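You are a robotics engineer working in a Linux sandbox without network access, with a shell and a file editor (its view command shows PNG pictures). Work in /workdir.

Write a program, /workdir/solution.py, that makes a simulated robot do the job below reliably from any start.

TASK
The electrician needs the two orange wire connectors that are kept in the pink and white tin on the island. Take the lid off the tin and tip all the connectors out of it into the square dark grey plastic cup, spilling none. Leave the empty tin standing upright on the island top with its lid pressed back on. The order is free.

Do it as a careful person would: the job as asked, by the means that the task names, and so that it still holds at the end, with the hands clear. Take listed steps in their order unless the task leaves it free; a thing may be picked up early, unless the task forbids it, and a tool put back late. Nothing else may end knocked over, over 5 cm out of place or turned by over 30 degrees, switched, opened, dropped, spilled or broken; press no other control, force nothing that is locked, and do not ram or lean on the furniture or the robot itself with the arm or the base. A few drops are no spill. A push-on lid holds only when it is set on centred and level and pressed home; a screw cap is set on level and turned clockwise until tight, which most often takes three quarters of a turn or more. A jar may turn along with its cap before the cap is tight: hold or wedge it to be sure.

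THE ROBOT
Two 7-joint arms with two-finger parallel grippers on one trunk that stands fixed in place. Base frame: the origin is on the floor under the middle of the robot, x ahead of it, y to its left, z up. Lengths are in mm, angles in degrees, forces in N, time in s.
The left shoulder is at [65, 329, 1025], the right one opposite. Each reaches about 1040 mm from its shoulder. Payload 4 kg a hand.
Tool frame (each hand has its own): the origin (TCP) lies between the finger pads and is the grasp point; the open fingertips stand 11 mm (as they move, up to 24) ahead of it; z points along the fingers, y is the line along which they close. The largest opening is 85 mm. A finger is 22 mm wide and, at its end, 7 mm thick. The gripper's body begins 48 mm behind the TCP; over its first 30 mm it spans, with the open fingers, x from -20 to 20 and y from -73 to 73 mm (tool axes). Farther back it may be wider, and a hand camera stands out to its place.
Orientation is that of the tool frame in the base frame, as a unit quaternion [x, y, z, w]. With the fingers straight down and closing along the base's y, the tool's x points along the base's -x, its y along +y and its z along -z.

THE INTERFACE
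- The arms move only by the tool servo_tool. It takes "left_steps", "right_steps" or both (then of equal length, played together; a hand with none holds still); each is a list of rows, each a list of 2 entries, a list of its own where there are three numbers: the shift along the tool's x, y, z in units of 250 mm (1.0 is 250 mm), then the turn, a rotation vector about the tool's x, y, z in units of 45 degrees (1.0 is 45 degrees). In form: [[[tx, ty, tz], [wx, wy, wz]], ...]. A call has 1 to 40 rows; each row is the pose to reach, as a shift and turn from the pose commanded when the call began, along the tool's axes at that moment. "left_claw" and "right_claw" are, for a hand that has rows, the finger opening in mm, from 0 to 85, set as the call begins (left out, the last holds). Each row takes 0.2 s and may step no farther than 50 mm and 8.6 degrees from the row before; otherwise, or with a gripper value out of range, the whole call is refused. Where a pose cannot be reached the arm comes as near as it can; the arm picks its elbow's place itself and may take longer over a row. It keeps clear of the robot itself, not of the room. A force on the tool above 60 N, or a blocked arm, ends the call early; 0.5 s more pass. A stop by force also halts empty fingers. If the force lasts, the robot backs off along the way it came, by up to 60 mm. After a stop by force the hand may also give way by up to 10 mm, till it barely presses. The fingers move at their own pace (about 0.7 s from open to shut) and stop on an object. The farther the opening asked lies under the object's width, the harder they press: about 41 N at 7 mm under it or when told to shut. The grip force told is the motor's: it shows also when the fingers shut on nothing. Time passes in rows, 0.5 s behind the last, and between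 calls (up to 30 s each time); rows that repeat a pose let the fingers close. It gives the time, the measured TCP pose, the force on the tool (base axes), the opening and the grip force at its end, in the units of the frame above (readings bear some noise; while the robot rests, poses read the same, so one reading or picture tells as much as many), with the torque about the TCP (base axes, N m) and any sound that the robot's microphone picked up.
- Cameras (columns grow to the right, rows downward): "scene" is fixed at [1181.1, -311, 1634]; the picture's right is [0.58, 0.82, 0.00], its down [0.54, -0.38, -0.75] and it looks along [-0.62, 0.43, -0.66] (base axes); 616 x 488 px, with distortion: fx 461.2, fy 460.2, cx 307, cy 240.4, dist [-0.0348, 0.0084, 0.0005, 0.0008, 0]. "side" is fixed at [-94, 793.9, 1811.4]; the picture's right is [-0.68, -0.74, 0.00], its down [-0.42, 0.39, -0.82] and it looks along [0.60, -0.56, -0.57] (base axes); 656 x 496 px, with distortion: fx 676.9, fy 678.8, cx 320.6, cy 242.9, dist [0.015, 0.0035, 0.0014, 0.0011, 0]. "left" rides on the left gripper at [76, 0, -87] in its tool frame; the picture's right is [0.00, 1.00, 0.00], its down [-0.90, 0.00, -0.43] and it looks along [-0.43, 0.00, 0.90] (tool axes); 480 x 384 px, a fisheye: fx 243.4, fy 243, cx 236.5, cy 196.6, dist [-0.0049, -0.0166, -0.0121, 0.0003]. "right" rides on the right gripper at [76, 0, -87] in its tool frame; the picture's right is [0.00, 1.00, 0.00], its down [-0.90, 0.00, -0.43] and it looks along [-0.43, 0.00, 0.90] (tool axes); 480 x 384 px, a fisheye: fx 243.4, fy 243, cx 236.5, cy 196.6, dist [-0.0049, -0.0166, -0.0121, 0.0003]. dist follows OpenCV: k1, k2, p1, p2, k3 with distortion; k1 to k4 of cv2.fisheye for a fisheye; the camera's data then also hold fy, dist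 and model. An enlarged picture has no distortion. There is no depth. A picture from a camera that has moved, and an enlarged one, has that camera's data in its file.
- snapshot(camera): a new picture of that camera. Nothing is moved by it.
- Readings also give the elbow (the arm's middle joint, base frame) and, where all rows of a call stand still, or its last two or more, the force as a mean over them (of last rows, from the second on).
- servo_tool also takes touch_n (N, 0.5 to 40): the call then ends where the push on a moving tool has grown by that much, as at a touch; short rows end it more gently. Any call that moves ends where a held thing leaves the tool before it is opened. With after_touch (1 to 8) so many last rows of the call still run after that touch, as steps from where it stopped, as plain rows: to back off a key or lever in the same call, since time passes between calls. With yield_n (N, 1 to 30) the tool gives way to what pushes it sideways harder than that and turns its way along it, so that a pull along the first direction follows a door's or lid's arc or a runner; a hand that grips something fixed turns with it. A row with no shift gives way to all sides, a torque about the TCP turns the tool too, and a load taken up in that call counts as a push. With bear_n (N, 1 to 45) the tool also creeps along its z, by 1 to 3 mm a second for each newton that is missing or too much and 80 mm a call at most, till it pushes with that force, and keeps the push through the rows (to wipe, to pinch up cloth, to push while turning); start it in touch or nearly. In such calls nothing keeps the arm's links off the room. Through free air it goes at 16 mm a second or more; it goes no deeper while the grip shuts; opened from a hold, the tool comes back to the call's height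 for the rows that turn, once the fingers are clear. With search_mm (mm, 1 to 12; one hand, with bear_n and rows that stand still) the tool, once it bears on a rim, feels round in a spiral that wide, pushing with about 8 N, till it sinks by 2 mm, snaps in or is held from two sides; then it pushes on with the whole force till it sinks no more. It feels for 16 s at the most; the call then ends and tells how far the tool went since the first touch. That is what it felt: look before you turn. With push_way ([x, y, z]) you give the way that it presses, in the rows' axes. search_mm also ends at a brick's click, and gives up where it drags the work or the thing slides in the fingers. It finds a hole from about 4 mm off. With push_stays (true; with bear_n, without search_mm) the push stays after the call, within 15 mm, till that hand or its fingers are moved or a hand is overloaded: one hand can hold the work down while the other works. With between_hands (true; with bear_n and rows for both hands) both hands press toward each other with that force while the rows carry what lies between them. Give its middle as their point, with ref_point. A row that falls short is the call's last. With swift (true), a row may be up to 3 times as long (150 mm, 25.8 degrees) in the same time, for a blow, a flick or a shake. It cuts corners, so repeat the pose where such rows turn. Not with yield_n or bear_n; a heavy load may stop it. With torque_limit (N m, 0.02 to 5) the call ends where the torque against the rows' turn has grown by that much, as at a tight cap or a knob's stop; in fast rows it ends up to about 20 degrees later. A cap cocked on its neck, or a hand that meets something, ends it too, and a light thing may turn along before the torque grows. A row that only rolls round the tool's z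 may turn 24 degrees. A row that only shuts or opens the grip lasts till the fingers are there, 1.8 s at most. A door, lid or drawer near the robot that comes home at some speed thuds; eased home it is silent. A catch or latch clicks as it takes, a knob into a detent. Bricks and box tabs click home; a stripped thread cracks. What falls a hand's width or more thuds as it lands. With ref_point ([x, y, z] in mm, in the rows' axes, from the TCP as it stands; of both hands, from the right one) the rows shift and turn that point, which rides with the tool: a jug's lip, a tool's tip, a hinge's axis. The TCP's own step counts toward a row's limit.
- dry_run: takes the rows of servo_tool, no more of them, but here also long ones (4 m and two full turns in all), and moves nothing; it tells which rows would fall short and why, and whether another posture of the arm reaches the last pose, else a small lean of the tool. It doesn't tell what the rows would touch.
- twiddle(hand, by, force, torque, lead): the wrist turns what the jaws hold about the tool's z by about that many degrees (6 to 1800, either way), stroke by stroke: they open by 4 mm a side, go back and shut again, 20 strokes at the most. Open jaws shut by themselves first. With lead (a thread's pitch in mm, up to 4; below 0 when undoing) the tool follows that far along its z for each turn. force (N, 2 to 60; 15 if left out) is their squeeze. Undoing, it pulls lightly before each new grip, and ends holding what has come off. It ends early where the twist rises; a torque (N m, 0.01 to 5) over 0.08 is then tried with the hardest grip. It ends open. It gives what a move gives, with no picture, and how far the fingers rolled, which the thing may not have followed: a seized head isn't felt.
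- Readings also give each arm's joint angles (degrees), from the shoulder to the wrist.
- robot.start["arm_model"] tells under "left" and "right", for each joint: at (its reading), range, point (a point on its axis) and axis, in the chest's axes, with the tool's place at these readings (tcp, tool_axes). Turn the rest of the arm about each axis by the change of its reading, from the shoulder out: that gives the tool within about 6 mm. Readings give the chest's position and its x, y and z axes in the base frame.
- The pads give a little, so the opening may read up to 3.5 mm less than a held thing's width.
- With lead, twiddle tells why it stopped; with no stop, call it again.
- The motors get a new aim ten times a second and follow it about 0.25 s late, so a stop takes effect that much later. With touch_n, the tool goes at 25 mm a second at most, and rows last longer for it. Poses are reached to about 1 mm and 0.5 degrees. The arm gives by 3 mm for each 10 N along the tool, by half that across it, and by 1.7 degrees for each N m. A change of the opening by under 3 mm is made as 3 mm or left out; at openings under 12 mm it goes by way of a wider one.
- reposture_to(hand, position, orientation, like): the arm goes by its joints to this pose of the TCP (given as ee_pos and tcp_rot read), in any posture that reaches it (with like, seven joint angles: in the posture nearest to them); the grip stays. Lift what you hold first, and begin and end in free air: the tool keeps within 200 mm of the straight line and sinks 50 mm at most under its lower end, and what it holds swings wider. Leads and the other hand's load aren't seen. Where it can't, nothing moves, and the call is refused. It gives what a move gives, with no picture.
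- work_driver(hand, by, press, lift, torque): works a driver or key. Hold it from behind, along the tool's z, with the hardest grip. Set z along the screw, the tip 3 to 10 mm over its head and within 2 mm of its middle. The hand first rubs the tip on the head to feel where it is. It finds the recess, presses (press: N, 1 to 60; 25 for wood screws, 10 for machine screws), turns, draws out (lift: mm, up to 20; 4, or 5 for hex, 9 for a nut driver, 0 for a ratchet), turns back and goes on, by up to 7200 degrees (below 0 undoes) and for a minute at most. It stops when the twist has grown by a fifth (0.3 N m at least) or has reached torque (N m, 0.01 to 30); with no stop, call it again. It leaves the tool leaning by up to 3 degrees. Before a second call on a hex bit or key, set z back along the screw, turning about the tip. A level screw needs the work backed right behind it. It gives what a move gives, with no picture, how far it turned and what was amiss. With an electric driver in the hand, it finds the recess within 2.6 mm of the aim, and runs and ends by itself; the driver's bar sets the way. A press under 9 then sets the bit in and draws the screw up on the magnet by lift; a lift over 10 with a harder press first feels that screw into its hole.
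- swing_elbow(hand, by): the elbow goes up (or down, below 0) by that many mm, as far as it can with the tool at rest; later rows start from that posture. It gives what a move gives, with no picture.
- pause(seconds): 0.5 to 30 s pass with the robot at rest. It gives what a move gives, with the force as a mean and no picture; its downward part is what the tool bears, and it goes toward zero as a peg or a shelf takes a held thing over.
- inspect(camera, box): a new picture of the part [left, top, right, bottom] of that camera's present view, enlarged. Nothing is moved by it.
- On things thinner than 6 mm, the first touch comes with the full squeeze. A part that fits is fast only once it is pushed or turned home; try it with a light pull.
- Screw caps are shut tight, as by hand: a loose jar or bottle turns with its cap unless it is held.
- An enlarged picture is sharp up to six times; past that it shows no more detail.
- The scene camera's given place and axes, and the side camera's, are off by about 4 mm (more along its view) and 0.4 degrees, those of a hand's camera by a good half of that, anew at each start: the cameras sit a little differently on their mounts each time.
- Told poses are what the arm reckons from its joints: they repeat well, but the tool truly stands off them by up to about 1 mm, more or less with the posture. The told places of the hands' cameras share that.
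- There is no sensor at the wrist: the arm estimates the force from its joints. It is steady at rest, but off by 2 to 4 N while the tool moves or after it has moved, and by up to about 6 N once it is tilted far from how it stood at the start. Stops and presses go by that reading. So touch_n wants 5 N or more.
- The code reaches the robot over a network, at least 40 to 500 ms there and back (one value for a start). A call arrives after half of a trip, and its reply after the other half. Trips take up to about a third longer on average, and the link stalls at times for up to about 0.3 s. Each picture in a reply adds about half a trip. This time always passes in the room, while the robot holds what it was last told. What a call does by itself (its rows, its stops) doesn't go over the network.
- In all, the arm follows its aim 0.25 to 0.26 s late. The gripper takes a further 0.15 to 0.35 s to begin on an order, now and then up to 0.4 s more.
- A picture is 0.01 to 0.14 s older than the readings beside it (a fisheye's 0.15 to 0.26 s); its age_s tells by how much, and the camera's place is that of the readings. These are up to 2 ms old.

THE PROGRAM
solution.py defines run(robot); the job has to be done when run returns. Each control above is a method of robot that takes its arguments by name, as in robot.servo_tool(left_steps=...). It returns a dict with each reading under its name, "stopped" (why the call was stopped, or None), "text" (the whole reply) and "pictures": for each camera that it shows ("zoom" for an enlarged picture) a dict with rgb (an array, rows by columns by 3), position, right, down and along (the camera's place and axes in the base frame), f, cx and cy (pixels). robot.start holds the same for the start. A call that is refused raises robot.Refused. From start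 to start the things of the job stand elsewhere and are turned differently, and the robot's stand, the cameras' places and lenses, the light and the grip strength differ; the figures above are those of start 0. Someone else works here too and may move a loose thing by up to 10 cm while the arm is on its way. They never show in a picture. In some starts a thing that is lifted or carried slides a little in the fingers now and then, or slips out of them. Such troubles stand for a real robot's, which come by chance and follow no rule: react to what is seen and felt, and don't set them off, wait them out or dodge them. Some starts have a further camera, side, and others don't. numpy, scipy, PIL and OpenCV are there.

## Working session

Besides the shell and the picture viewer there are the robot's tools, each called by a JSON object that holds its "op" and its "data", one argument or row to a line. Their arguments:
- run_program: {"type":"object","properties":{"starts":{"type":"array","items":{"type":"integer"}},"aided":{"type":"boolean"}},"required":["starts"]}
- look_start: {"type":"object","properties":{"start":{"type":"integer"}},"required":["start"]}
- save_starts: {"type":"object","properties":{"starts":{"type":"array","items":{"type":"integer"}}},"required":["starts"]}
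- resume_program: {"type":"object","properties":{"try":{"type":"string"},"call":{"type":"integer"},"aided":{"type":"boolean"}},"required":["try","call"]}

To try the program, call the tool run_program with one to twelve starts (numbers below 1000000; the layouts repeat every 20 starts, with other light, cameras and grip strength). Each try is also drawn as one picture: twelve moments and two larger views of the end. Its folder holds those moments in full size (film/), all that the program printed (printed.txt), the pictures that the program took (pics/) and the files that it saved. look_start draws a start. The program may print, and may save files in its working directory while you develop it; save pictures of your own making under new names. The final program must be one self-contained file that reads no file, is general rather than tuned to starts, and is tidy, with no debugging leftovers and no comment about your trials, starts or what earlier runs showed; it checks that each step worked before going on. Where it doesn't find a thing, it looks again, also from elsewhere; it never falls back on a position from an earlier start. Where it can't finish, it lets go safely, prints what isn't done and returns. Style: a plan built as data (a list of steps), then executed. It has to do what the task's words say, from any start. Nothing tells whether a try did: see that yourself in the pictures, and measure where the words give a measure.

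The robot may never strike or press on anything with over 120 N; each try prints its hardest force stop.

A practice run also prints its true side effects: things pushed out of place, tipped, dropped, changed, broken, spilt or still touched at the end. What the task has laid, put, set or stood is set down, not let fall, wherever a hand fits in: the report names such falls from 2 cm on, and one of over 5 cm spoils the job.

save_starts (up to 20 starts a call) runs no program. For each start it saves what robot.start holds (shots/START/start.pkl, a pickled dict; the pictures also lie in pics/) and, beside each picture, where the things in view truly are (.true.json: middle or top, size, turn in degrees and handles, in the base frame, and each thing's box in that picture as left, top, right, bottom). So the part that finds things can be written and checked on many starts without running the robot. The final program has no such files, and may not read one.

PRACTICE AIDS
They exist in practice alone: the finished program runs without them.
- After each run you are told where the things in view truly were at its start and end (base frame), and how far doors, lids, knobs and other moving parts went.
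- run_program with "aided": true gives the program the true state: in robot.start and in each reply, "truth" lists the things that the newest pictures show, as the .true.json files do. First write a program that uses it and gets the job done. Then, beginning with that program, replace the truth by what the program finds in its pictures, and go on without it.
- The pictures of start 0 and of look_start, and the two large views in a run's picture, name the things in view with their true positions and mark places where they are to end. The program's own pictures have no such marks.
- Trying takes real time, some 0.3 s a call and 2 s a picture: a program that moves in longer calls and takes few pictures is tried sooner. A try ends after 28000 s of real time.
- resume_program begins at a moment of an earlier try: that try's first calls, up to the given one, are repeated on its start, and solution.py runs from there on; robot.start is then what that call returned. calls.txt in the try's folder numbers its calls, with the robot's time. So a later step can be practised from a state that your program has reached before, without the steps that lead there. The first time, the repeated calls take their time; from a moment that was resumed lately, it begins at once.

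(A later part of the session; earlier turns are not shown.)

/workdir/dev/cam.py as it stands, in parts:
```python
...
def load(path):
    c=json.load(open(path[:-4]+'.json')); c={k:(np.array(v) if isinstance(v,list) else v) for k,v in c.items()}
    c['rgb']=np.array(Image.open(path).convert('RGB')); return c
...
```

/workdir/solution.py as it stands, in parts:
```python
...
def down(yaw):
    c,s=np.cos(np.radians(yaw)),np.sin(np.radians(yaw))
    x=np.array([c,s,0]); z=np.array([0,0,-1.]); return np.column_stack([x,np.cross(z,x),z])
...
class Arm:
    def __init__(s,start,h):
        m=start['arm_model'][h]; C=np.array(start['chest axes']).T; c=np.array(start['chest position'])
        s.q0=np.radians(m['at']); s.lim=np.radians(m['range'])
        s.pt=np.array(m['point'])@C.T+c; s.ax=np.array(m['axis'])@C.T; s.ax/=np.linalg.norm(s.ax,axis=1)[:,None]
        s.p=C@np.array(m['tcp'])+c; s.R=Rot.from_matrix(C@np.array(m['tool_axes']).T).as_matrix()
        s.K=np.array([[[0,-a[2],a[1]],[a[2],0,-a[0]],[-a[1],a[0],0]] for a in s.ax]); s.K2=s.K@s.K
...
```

View /workdir/dev/m1.png

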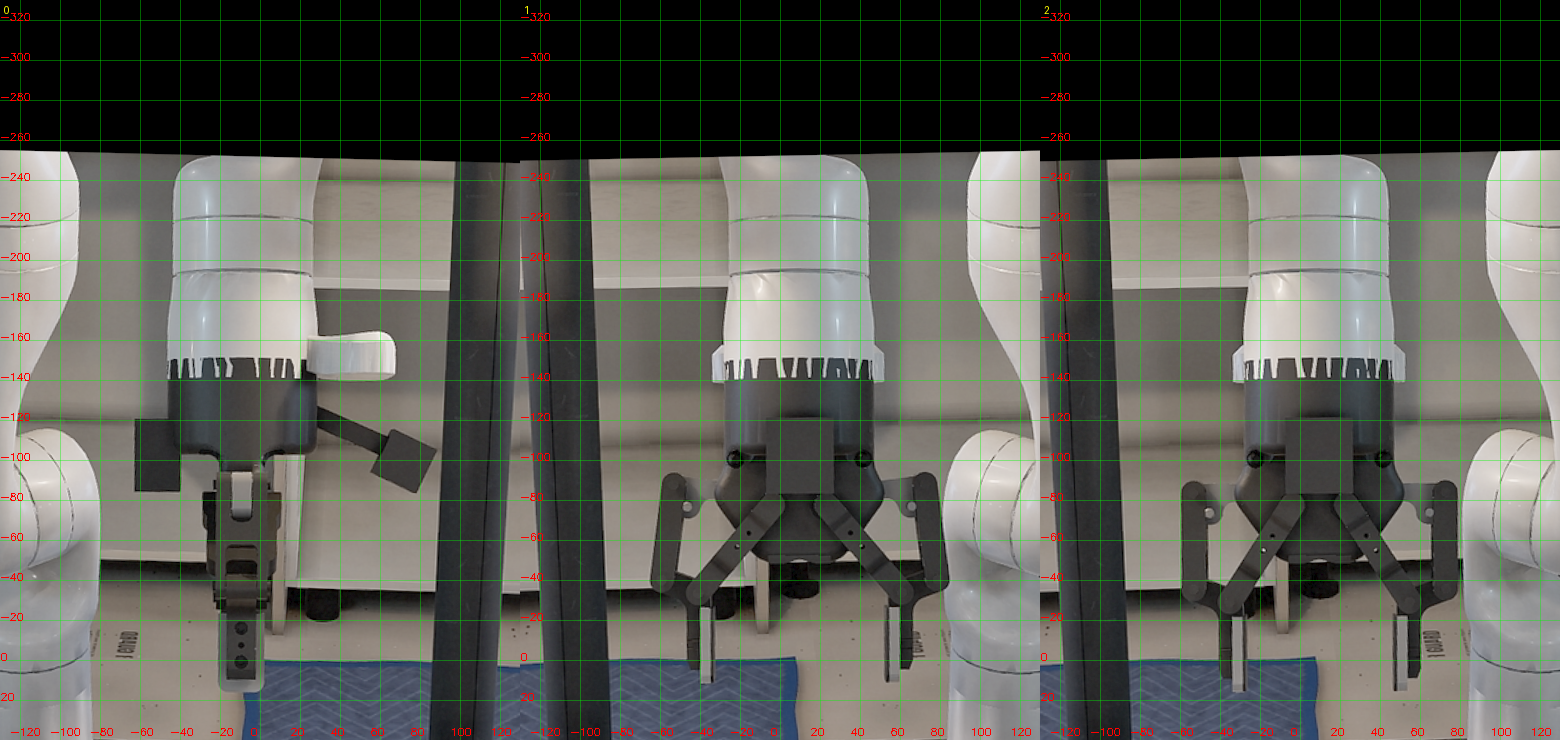

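```bash
cd /workdir
mkdir -p src; cat > src/1_geometry.py <<'E'
"""Empty the wire connectors from the lidded tin into the square cup and shut the tin again.

One hand (the helper) steadies the tin while the other (the worker) pulls the lid off and lays
it down. The worker then pours, stands the tin back, sets the lid on and presses it home.
Lengths are in mm, angles in degrees (joint vectors in radians), forces in N.
"""
from collections import Counter, namedtuple
from itertools import product

import cv2
import numpy as np
from scipy import ndimage
from scipy.spatial.transform import Rotation

# Sizes of the furniture and of the things of the job.
ISLAND_TOP = 890.0
TIN_WIDTH, TIN_HEIGHT = 74.0, 113.0
LID_WIDTH, LID_HEIGHT = 82.0, 18.0
LID_SEAT = 98.0  # from the tin's foot to the lower edge of the shut lid
CUP_WIDTH, CUP_HEIGHT = 110.0, 85.0
CONNECTORS = 2

# The hand: its camera's place, and balls (x, y, z, radius) that cover it, in the tool frame.
OPEN = 85.0
CAMERA_PLACE = np.array([76.0, 0.0, -87.0])
HAND_BALLS = np.array(
    [(0, side * y, z, r) for side in (-1, 1)
     for y, z, r in ((48, 2, 12), (51, -18, 14), (57, -40, 21), (52, -75, 21))]
    + [(0, 0, -72, 26)] + [(0, 0, z, 39) for z in (-115, -155, -195, -235, -275)]
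    + [(-42, 0, -93, 18), (-42, 0, -112, 18), (81, 0, -100, 20), (60, -25, -152, 22), (60, 25, -152, 22)],
    float)
LINK_RADIUS = 50.0

UP = np.array([0.0, 0.0, 1.0])


class Trouble(Exception):
    """A step did not work. `resume` names the step from which to go on, if not the usual one."""

    def __init__(self, reason, resume=None):
        super().__init__(reason)
        self.resume = resume


# ---------------------------------------------------------------------------- geometry

def heading(azimuth):
    return np.array([np.cos(np.radians(azimuth)), np.sin(np.radians(azimuth)), 0.0])


def azimuth_of(vector):
    return float(np.degrees(np.arctan2(vector[1], vector[0])))


def turning(axis, angle):
    return Rotation.from_rotvec(np.radians(angle) * np.asarray(axis, float)).as_matrix()


def flat_distance(a, b):
    return float(np.hypot(a[0] - b[0], a[1] - b[1]))


def hand_axes(azimuth, dip):
    """Tool axes with the fingers `dip` under the level, closing level, the camera on top."""
    ahead, c, s = heading(azimuth), np.cos(np.radians(dip)), np.sin(np.radians(dip))
    x, z = s * ahead + c * UP, c * ahead - s * UP
    return np.column_stack([x, np.cross(z, x), z])


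class Pose:
    """A place `p` and axes `R`. A thing's pose is that of the middle of its underside."""

    def __init__(self, p, R=None):
        self.p = np.array(p, float)
        self.R = np.eye(3) if R is None else R

    def __matmul__(self, other):
        return Pose(self.p + self.R @ other.p, self.R @ other.R)

    @property
    def inverse(self):
        return Pose(-self.R.T @ self.p, self.R.T)

    @property
    def yaw(self):
        return azimuth_of(self.R[:, 0])

    def carry(self, points):
        return np.asarray(points, float) @ self.R.T + self.p

    def shifted(self, shift):
        return Pose(self.p + shift, self.R)

    def raised(self, height):
        return self.shifted(height * UP)

    def spun(self, angle):
        return Pose(self.p, self.R @ turning(UP, angle))

    def gap_to(self, other):
        """Distance and angle to another pose."""
        turn = Rotation.from_matrix(self.R.T @ other.R)
        return float(np.linalg.norm(other.p - self.p)), float(np.degrees(turn.magnitude()))


def standing(x, y, yaw=0.0, z=ISLAND_TOP):
    return Pose((x, y, z), turning(UP, yaw))


def subdivide(poses, step, turn):
    """The path through `poses`, without the first, in pieces of at most `step` and `turn`."""
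    path = []
    for a, b in zip(poses, poses[1:]):
        distance, angle = a.gap_to(b)
        count = max(1, int(np.ceil(max(distance / step, angle / turn))))
        swing = Rotation.from_matrix(a.R.T @ b.R).as_rotvec()
        path += [Pose(a.p + (b.p - a.p) * s, a.R @ Rotation.from_rotvec(swing * s).as_matrix())
                 for s in np.arange(1, count + 1) / count]
    return path


def rounded_square(half, corner, z):
    """Points round a level square with rounded corners."""
    ring = []
    for quarter in range(4):
        middle = np.sqrt(2) * (half - corner) * heading(90 * quarter + 45) + z * UP
        ring += [middle + corner * heading(90 * quarter + a) for a in np.linspace(0, 90, 7)]
    return np.array(ring)


# ---------------------------------------------------------------------------- arm model

class ArmModel:
    """Kinematics of one arm, for choosing grips and postures before moving."""

    def __init__(self, start, hand):
        model = start["arm_model"][hand]
        chest = Pose(start["chest position"], np.array(start["chest axes"]).T)
        self.zero = np.radians(model["at"])
        self.low, self.high = np.radians(model["range"]).T
        self.points = chest.carry(model["point"])
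        axes = np.array(model["axis"]) @ chest.R.T
        self.axes = axes / np.linalg.norm(axes, axis=1, keepdims=True)
        self.cross = np.array([np.cross(np.eye(3), axis) for axis in self.axes])
        self.tool = chest @ Pose(model["tcp"], Rotation.from_matrix(np.array(model["tool_axes"]).T).as_matrix())
        self.shoulder = self.points[1]

    def forward(self, q):
        """The tool's pose, and each joint's place and axis."""
        change = (q - self.zero)[:, None, None]
        turns = np.eye(3) + np.sin(change) * self.cross + (1 - np.cos(change)) * (self.cross @ self.cross)
        R, shift = np.eye(3), np.zeros(3)
        points, axes = np.empty((7, 3)), np.empty((7, 3))
        for i in range(7):
            points[i], axes[i] = R @ self.points[i] + shift, R @ self.axes[i]
            R = R @ turns[i]
            shift = points[i] - R @ self.points[i]
        return Pose(shift, R) @ self.tool, points, axes

    def solve(self, pose, q, rounds=15, easing=0):
        """Joints near `q` that reach `pose`, or None. The first `easing` rounds also relax the posture."""
        for k in range(rounds):
            tool, points, axes = self.forward(q)
            error = np.r_[(pose.p - tool.p) / 300, Rotation.from_matrix(pose.R @ tool.R.T).as_rotvec()]
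            if k >= easing and np.abs(error).max() < 2e-3:
                return q
            jacobian = np.vstack([np.cross(axes, tool.p - points).T / 300, axes.T])
            inverse = jacobian.T @ np.linalg.inv(jacobian @ jacobian.T + 2e-3 * np.eye(6))
            change = inverse @ error
            if k < easing:
                relax = -0.15 * ((2 * q - self.low - self.high) / (self.high - self.low)) ** 5
                relax[2] -= 0.5 * q[2]
                change += relax - inverse @ (jacobian @ relax)
            q = np.clip(q + change * min(1.0, 0.4 / np.abs(change).max()), self.low, self.high)
        return None

    def postures(self, pose):
        """The different elbow-up postures that reach `pose`."""
        wrist = pose.carry((0, 0, -310)) - self.shoulder
        if np.linalg.norm(wrist) > 735:
            return []
        facing = np.radians(azimuth_of(wrist)) * np.sign(self.axes[0, 2])
        found = []
        for twist, bend, roll in product((-1.0, 1.0), (-1.0, 1.0), (-1.5, 1.5)):
            q = self.solve(pose, np.array([facing, 0.6, 0.0, 1.4, twist, bend, roll]), 45, 25)
            if q is not None and abs(q[2]) < 1.3 and all(np.abs(q - other).max() > 0.6 for other in found):
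                found.append(q)
        return found

    def follow(self, poses, q):
        """The joints along a path that begins in posture `q`, or None if it is out of reach."""
        track = []
        for pose in poses:
            q = self.solve(pose, q)
            if q is None:
                return None
            track.append(q)
        return np.array(track)

    def strain(self, track):
        """A cost that grows as a track comes near the ends of the joints' ranges."""
        margin = np.degrees(np.minimum(track - self.low, self.high - track)).min(axis=0)
        wanted = np.array([20, 20, 20, 12, 40, 15, 30])
        stretched = max(0.0, 1 - np.degrees(track[:, 3].min()) / 35)
        return float(10 * np.sum(np.maximum(0, 1 - margin / wanted) ** 2) + 10 * stretched ** 2)

    def balls(self, track):
        """Balls that cover the hand and the arm in all postures of a track."""
        covered = []
        for q in track:
            tool, points, _ = self.forward(q)
            links = np.vstack([np.linspace(points[5], points[3], 6), np.linspace(points[3], points[1], 6)[1:]])
            covered += [np.c_[tool.carry(HAND_BALLS[:, :3]), HAND_BALLS[:, 3]],
                        np.c_[links, np.full(len(links), LINK_RADIUS)]]
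        return np.vstack(covered)


def ball_gap(a, b):
    """The smallest gap between two sets of balls."""
    return float((np.linalg.norm(a[:, None, :3] - b[:, :3], axis=2) - a[:, 3:] - b[:, 3]).min())


E
cat > dev/t4.py <<'E'
import pickle,time
exec(open('src/1_geometry.py').read())
np.set_printoptions(precision=0,suppress=True,linewidth=200)
for st,tin in((4,(554,160,90)),(3,(630,282,90)),(7,(573,-277,45))):
  s=pickle.load(open(f'shots/{st}/start.pkl','rb'))
  for h in('left','right'):
    A=ArmModel(s,h)
    for az in range(tin[2]-180,tin[2]+180,90):
      for dip,z in((15,946),(25,946),(90,1000)):
        t=time.time(); qs=A.postures(Pose((tin[0],tin[1],z),hand_axes(az,dip)).shifted(-8*heading(az)*(dip<90)))
        if qs: print(st,h,az,dip,*[f"{np.degrees(q)}{A.strain(q[None]):.1f}" for q in qs])
print(time.time()-t)
E
python3 dev/t4.py
```

```text
4 left -90 15 [-16.  52.  -1.  93. 112. -86. -34.]0.0 [-18.  52.  -4.  93. -67.  84. 145.]0.0
4 left -90 25 [-14.  46.  -0.  93. 117. -79. -40.]0.0 [-15.  46.  -3.  93. -62.  78. 139.]0.0
4 left -90 90 [  14.   32.   -9.   73. -175.  -76. -113.]10.0 [19. 31. -0. 73.  0. 76. 71.]0.0 [  24.   31.   10.   73.  175.  -76. -105.]10.0
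4 left 0 15 [ 42.  42.   1. 143. -41. -78.  -4.]7.3
4 left 0 25 [ 39.  31.  -0. 140. -43. -58.   7.]3.2 [  34.   31.   -7.  139.  135.   60. -169.]9.6 [  86.   51.   71.  141. -175.   39.  124.]14.8
4 left 0 90 [ 18.  31.  -1.  73.   0.  76. -19.]0.0 [  12.   32.  -13.   72. -173.  -76.  156.]10.3 [ 24.  31.   9.  73. 175. -76. 165.]14.4
4 left 90 25 [  43.   66.    1.   47. -134. -114.   48.]5.9 [  45.   66.    5.   47.   43.  112. -130.]4.8 [  63.   77.   71.   48.  175. -103.   77.]10.1
4 left 90 90 [  14.   32.   -9.   73. -175.  -76.   67.]10.0 [  19.   31.    1.   73.   -0.   76. -109.]0.0 [ 24.  31.   9.  73. 175. -76.  75.]10.0
4 left 180 90 [  14.   32.   -9.   73. -175.  -76.  -23.]10.0 [ 24.  31.   9.  73. 175. -76. -15.]10.0 [ 16.  31.  -4.  73.   2.  76. 159.]2.3
4 right 0 15 [ 69.  53.   0.  90. -82. -65.  38.]0.0 [  69.   53.    1.   90.   97.   65. -142.]0.0
4 right 0 25 [ 67.  48.  -0.  88. -92. -57.  49.]0.0 [  68.   48.    1.   88.   87.   56. -130.]0.0
4 right 90 15 [ 20.  53.  -0.  90.  83. -66. -38.]0.0 [ 20.  53.  -1.  90. -97.  66. 142.]0.0
4 right 90 25 [ 22.  49.   0.  87.  93. -57. -50.]0.0 [  8.  52. -25.  87. -73.  42. 127.]0.0
3 left -90 15 [-25.  63.  -2.  64. 118. -99. -48.]0.0 [-27.  63.  -4.  64. -60.  97. 132.]0.0
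3 left -90 25 [ -48.   78.  -73.   64. -175.  -75.  -87.]10.0 [-23.  58.  -1.  65. 124. -93. -51.]0.0 [-25.  58.  -3.  66. -55.  92. 129.]0.0
3 left -90 90 [   0.   39.  -10.   60. -174.  -82.  -99.]9.3 [ 5. 38. -0. 60.  0. 82. 85.]0.0 [ 10.  38.  10.  60. 174. -82. -91.]9.3
3 left 0 15 [ 10.  41.  -0. 141. -10. -77.  -0.]4.0 [   1.   42.  -13.  140.  168.   79. -172.]18.2
3 left 0 25 [  9.  31.  -0. 136. -11. -53.   3.]0.8 [  -1.   32.  -14.  136.  164.   55. -168.]11.9
3 left 0 90 [  -2.   39.  -15.   60. -170.  -82.  169.]14.2 [ 5. 38. -0. 60.  0. 82. -5.]0.0
3 left 90 15 [  33.   69.    2.   49. -121. -108.   53.]1.8 [  34.   69.    5.   49.   57.  107. -126.]1.3
3 left 90 25 [  31.   64.    1.   52. -127. -103.   53.]0.1 [  32.   64.    4.   52.   51.  102. -125.]0.0 [ 53.  77.  73.  53. 175. -90.  84.]10.0
3 left 90 90 [  -0.   39.  -11.   60. -173.  -82.   81.]9.2 [  5.  38.   0.  60.  -0.  82. -95.]0.0 [ 10.  38.  10.  60. 174. -82.  89.]9.4
3 left 180 90 [  -0.   39.  -10.   60. -173.  -82.   -9.]9.2 [  2.  39.  -6.  60.   4.  82. 173.]8.6 [ 10.  38.  10.  60. 174. -82.  -1.]9.3
3 right 0 15 [ 67.  68.  -0.  51. -92. -63.  65.]0.0 [  67.   68.    1.   51.   87.   62. -115.]0.0
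3 right 0 25 [  65.   66.   -1.   47. -106.  -60.   77.]0.0 [  65.   66.    1.   47.   73.   59. -102.]0.0
3 right 90 15 [ 28.  66.   0.  57.  88. -59. -60.]0.0 [ 26.  66.  -5.  57. -89.  56. 120.]0.0
3 right 90 25 [ 30.  63.   1.  54. 102. -54. -74.]0.0 [ 29.  63.  -2.  54. -76.  53. 106.]0.0
7 left -45 15 [ 53.  50.   0.  98. -11. -44.   6.]0.0 [  44.   51.  -13.   97.  166.   45. -162.]9.0
7 left -45 25 [ 54.  46.   2.  93. -14. -25.   8.]0.0 [  69.   48.   27.   94. -170.   24.  151.]8.0 [  44.   47.  -15.   93.  154.   28. -150.]2.4
7 right -135 90 [   0.   31.   -9.   74. -175.  -76.   35.]10.0 [   7.   30.    2.   74.   -1.   75. -140.]0.0 [ 11.  30.   9.  75. 175. -76.  43.]10.0
7 right -45 15 [ 43.  45.   1. 116. -93. -74.  20.]0.0 [  43.   45.    2.  116.   87.   74. -160.]2.4
7 right -45 25 [ 40.  38.   0. 115. -97. -65.  30.]0.0 [  41.   38.    1.  115.   82.   65. -150.]0.3
7 right -45 90 [  6.  30.  -0.  74.   0.  75. -51.]0.0 [  -0.   31.  -10.   74. -175.  -76.  125.]9.8 [ 11.  30.   9.  75. 175. -76. 133.]10.0
7 right 45 15 [-30.  42.  -1. 127.  77. -72. -10.]0.0 [ -28.   42.    1.  128. -103.   73.  170.]6.7
7 right 45 25 [-26.  34.  -0. 126.  81. -60. -22.]0.0 [-26.  34.   0. 126. -99.  60. 158.]1.9
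7 right 45 90 [   0.   31.   -9.   74. -175.  -76. -145.]10.0 [ 6. 30. -0. 74.  0. 75. 39.]0.0 [  12.   30.   11.   75.  174.  -76. -136.]9.7
7 right 135 90 [   0.   31.   -9.   74. -175.  -76.  -55.]10.0 [  5.  30.  -2.  74.   1.  75. 129.]0.0 [ 11.  30.   9.  75. 175. -76. -47.]10.0
0.046875
```

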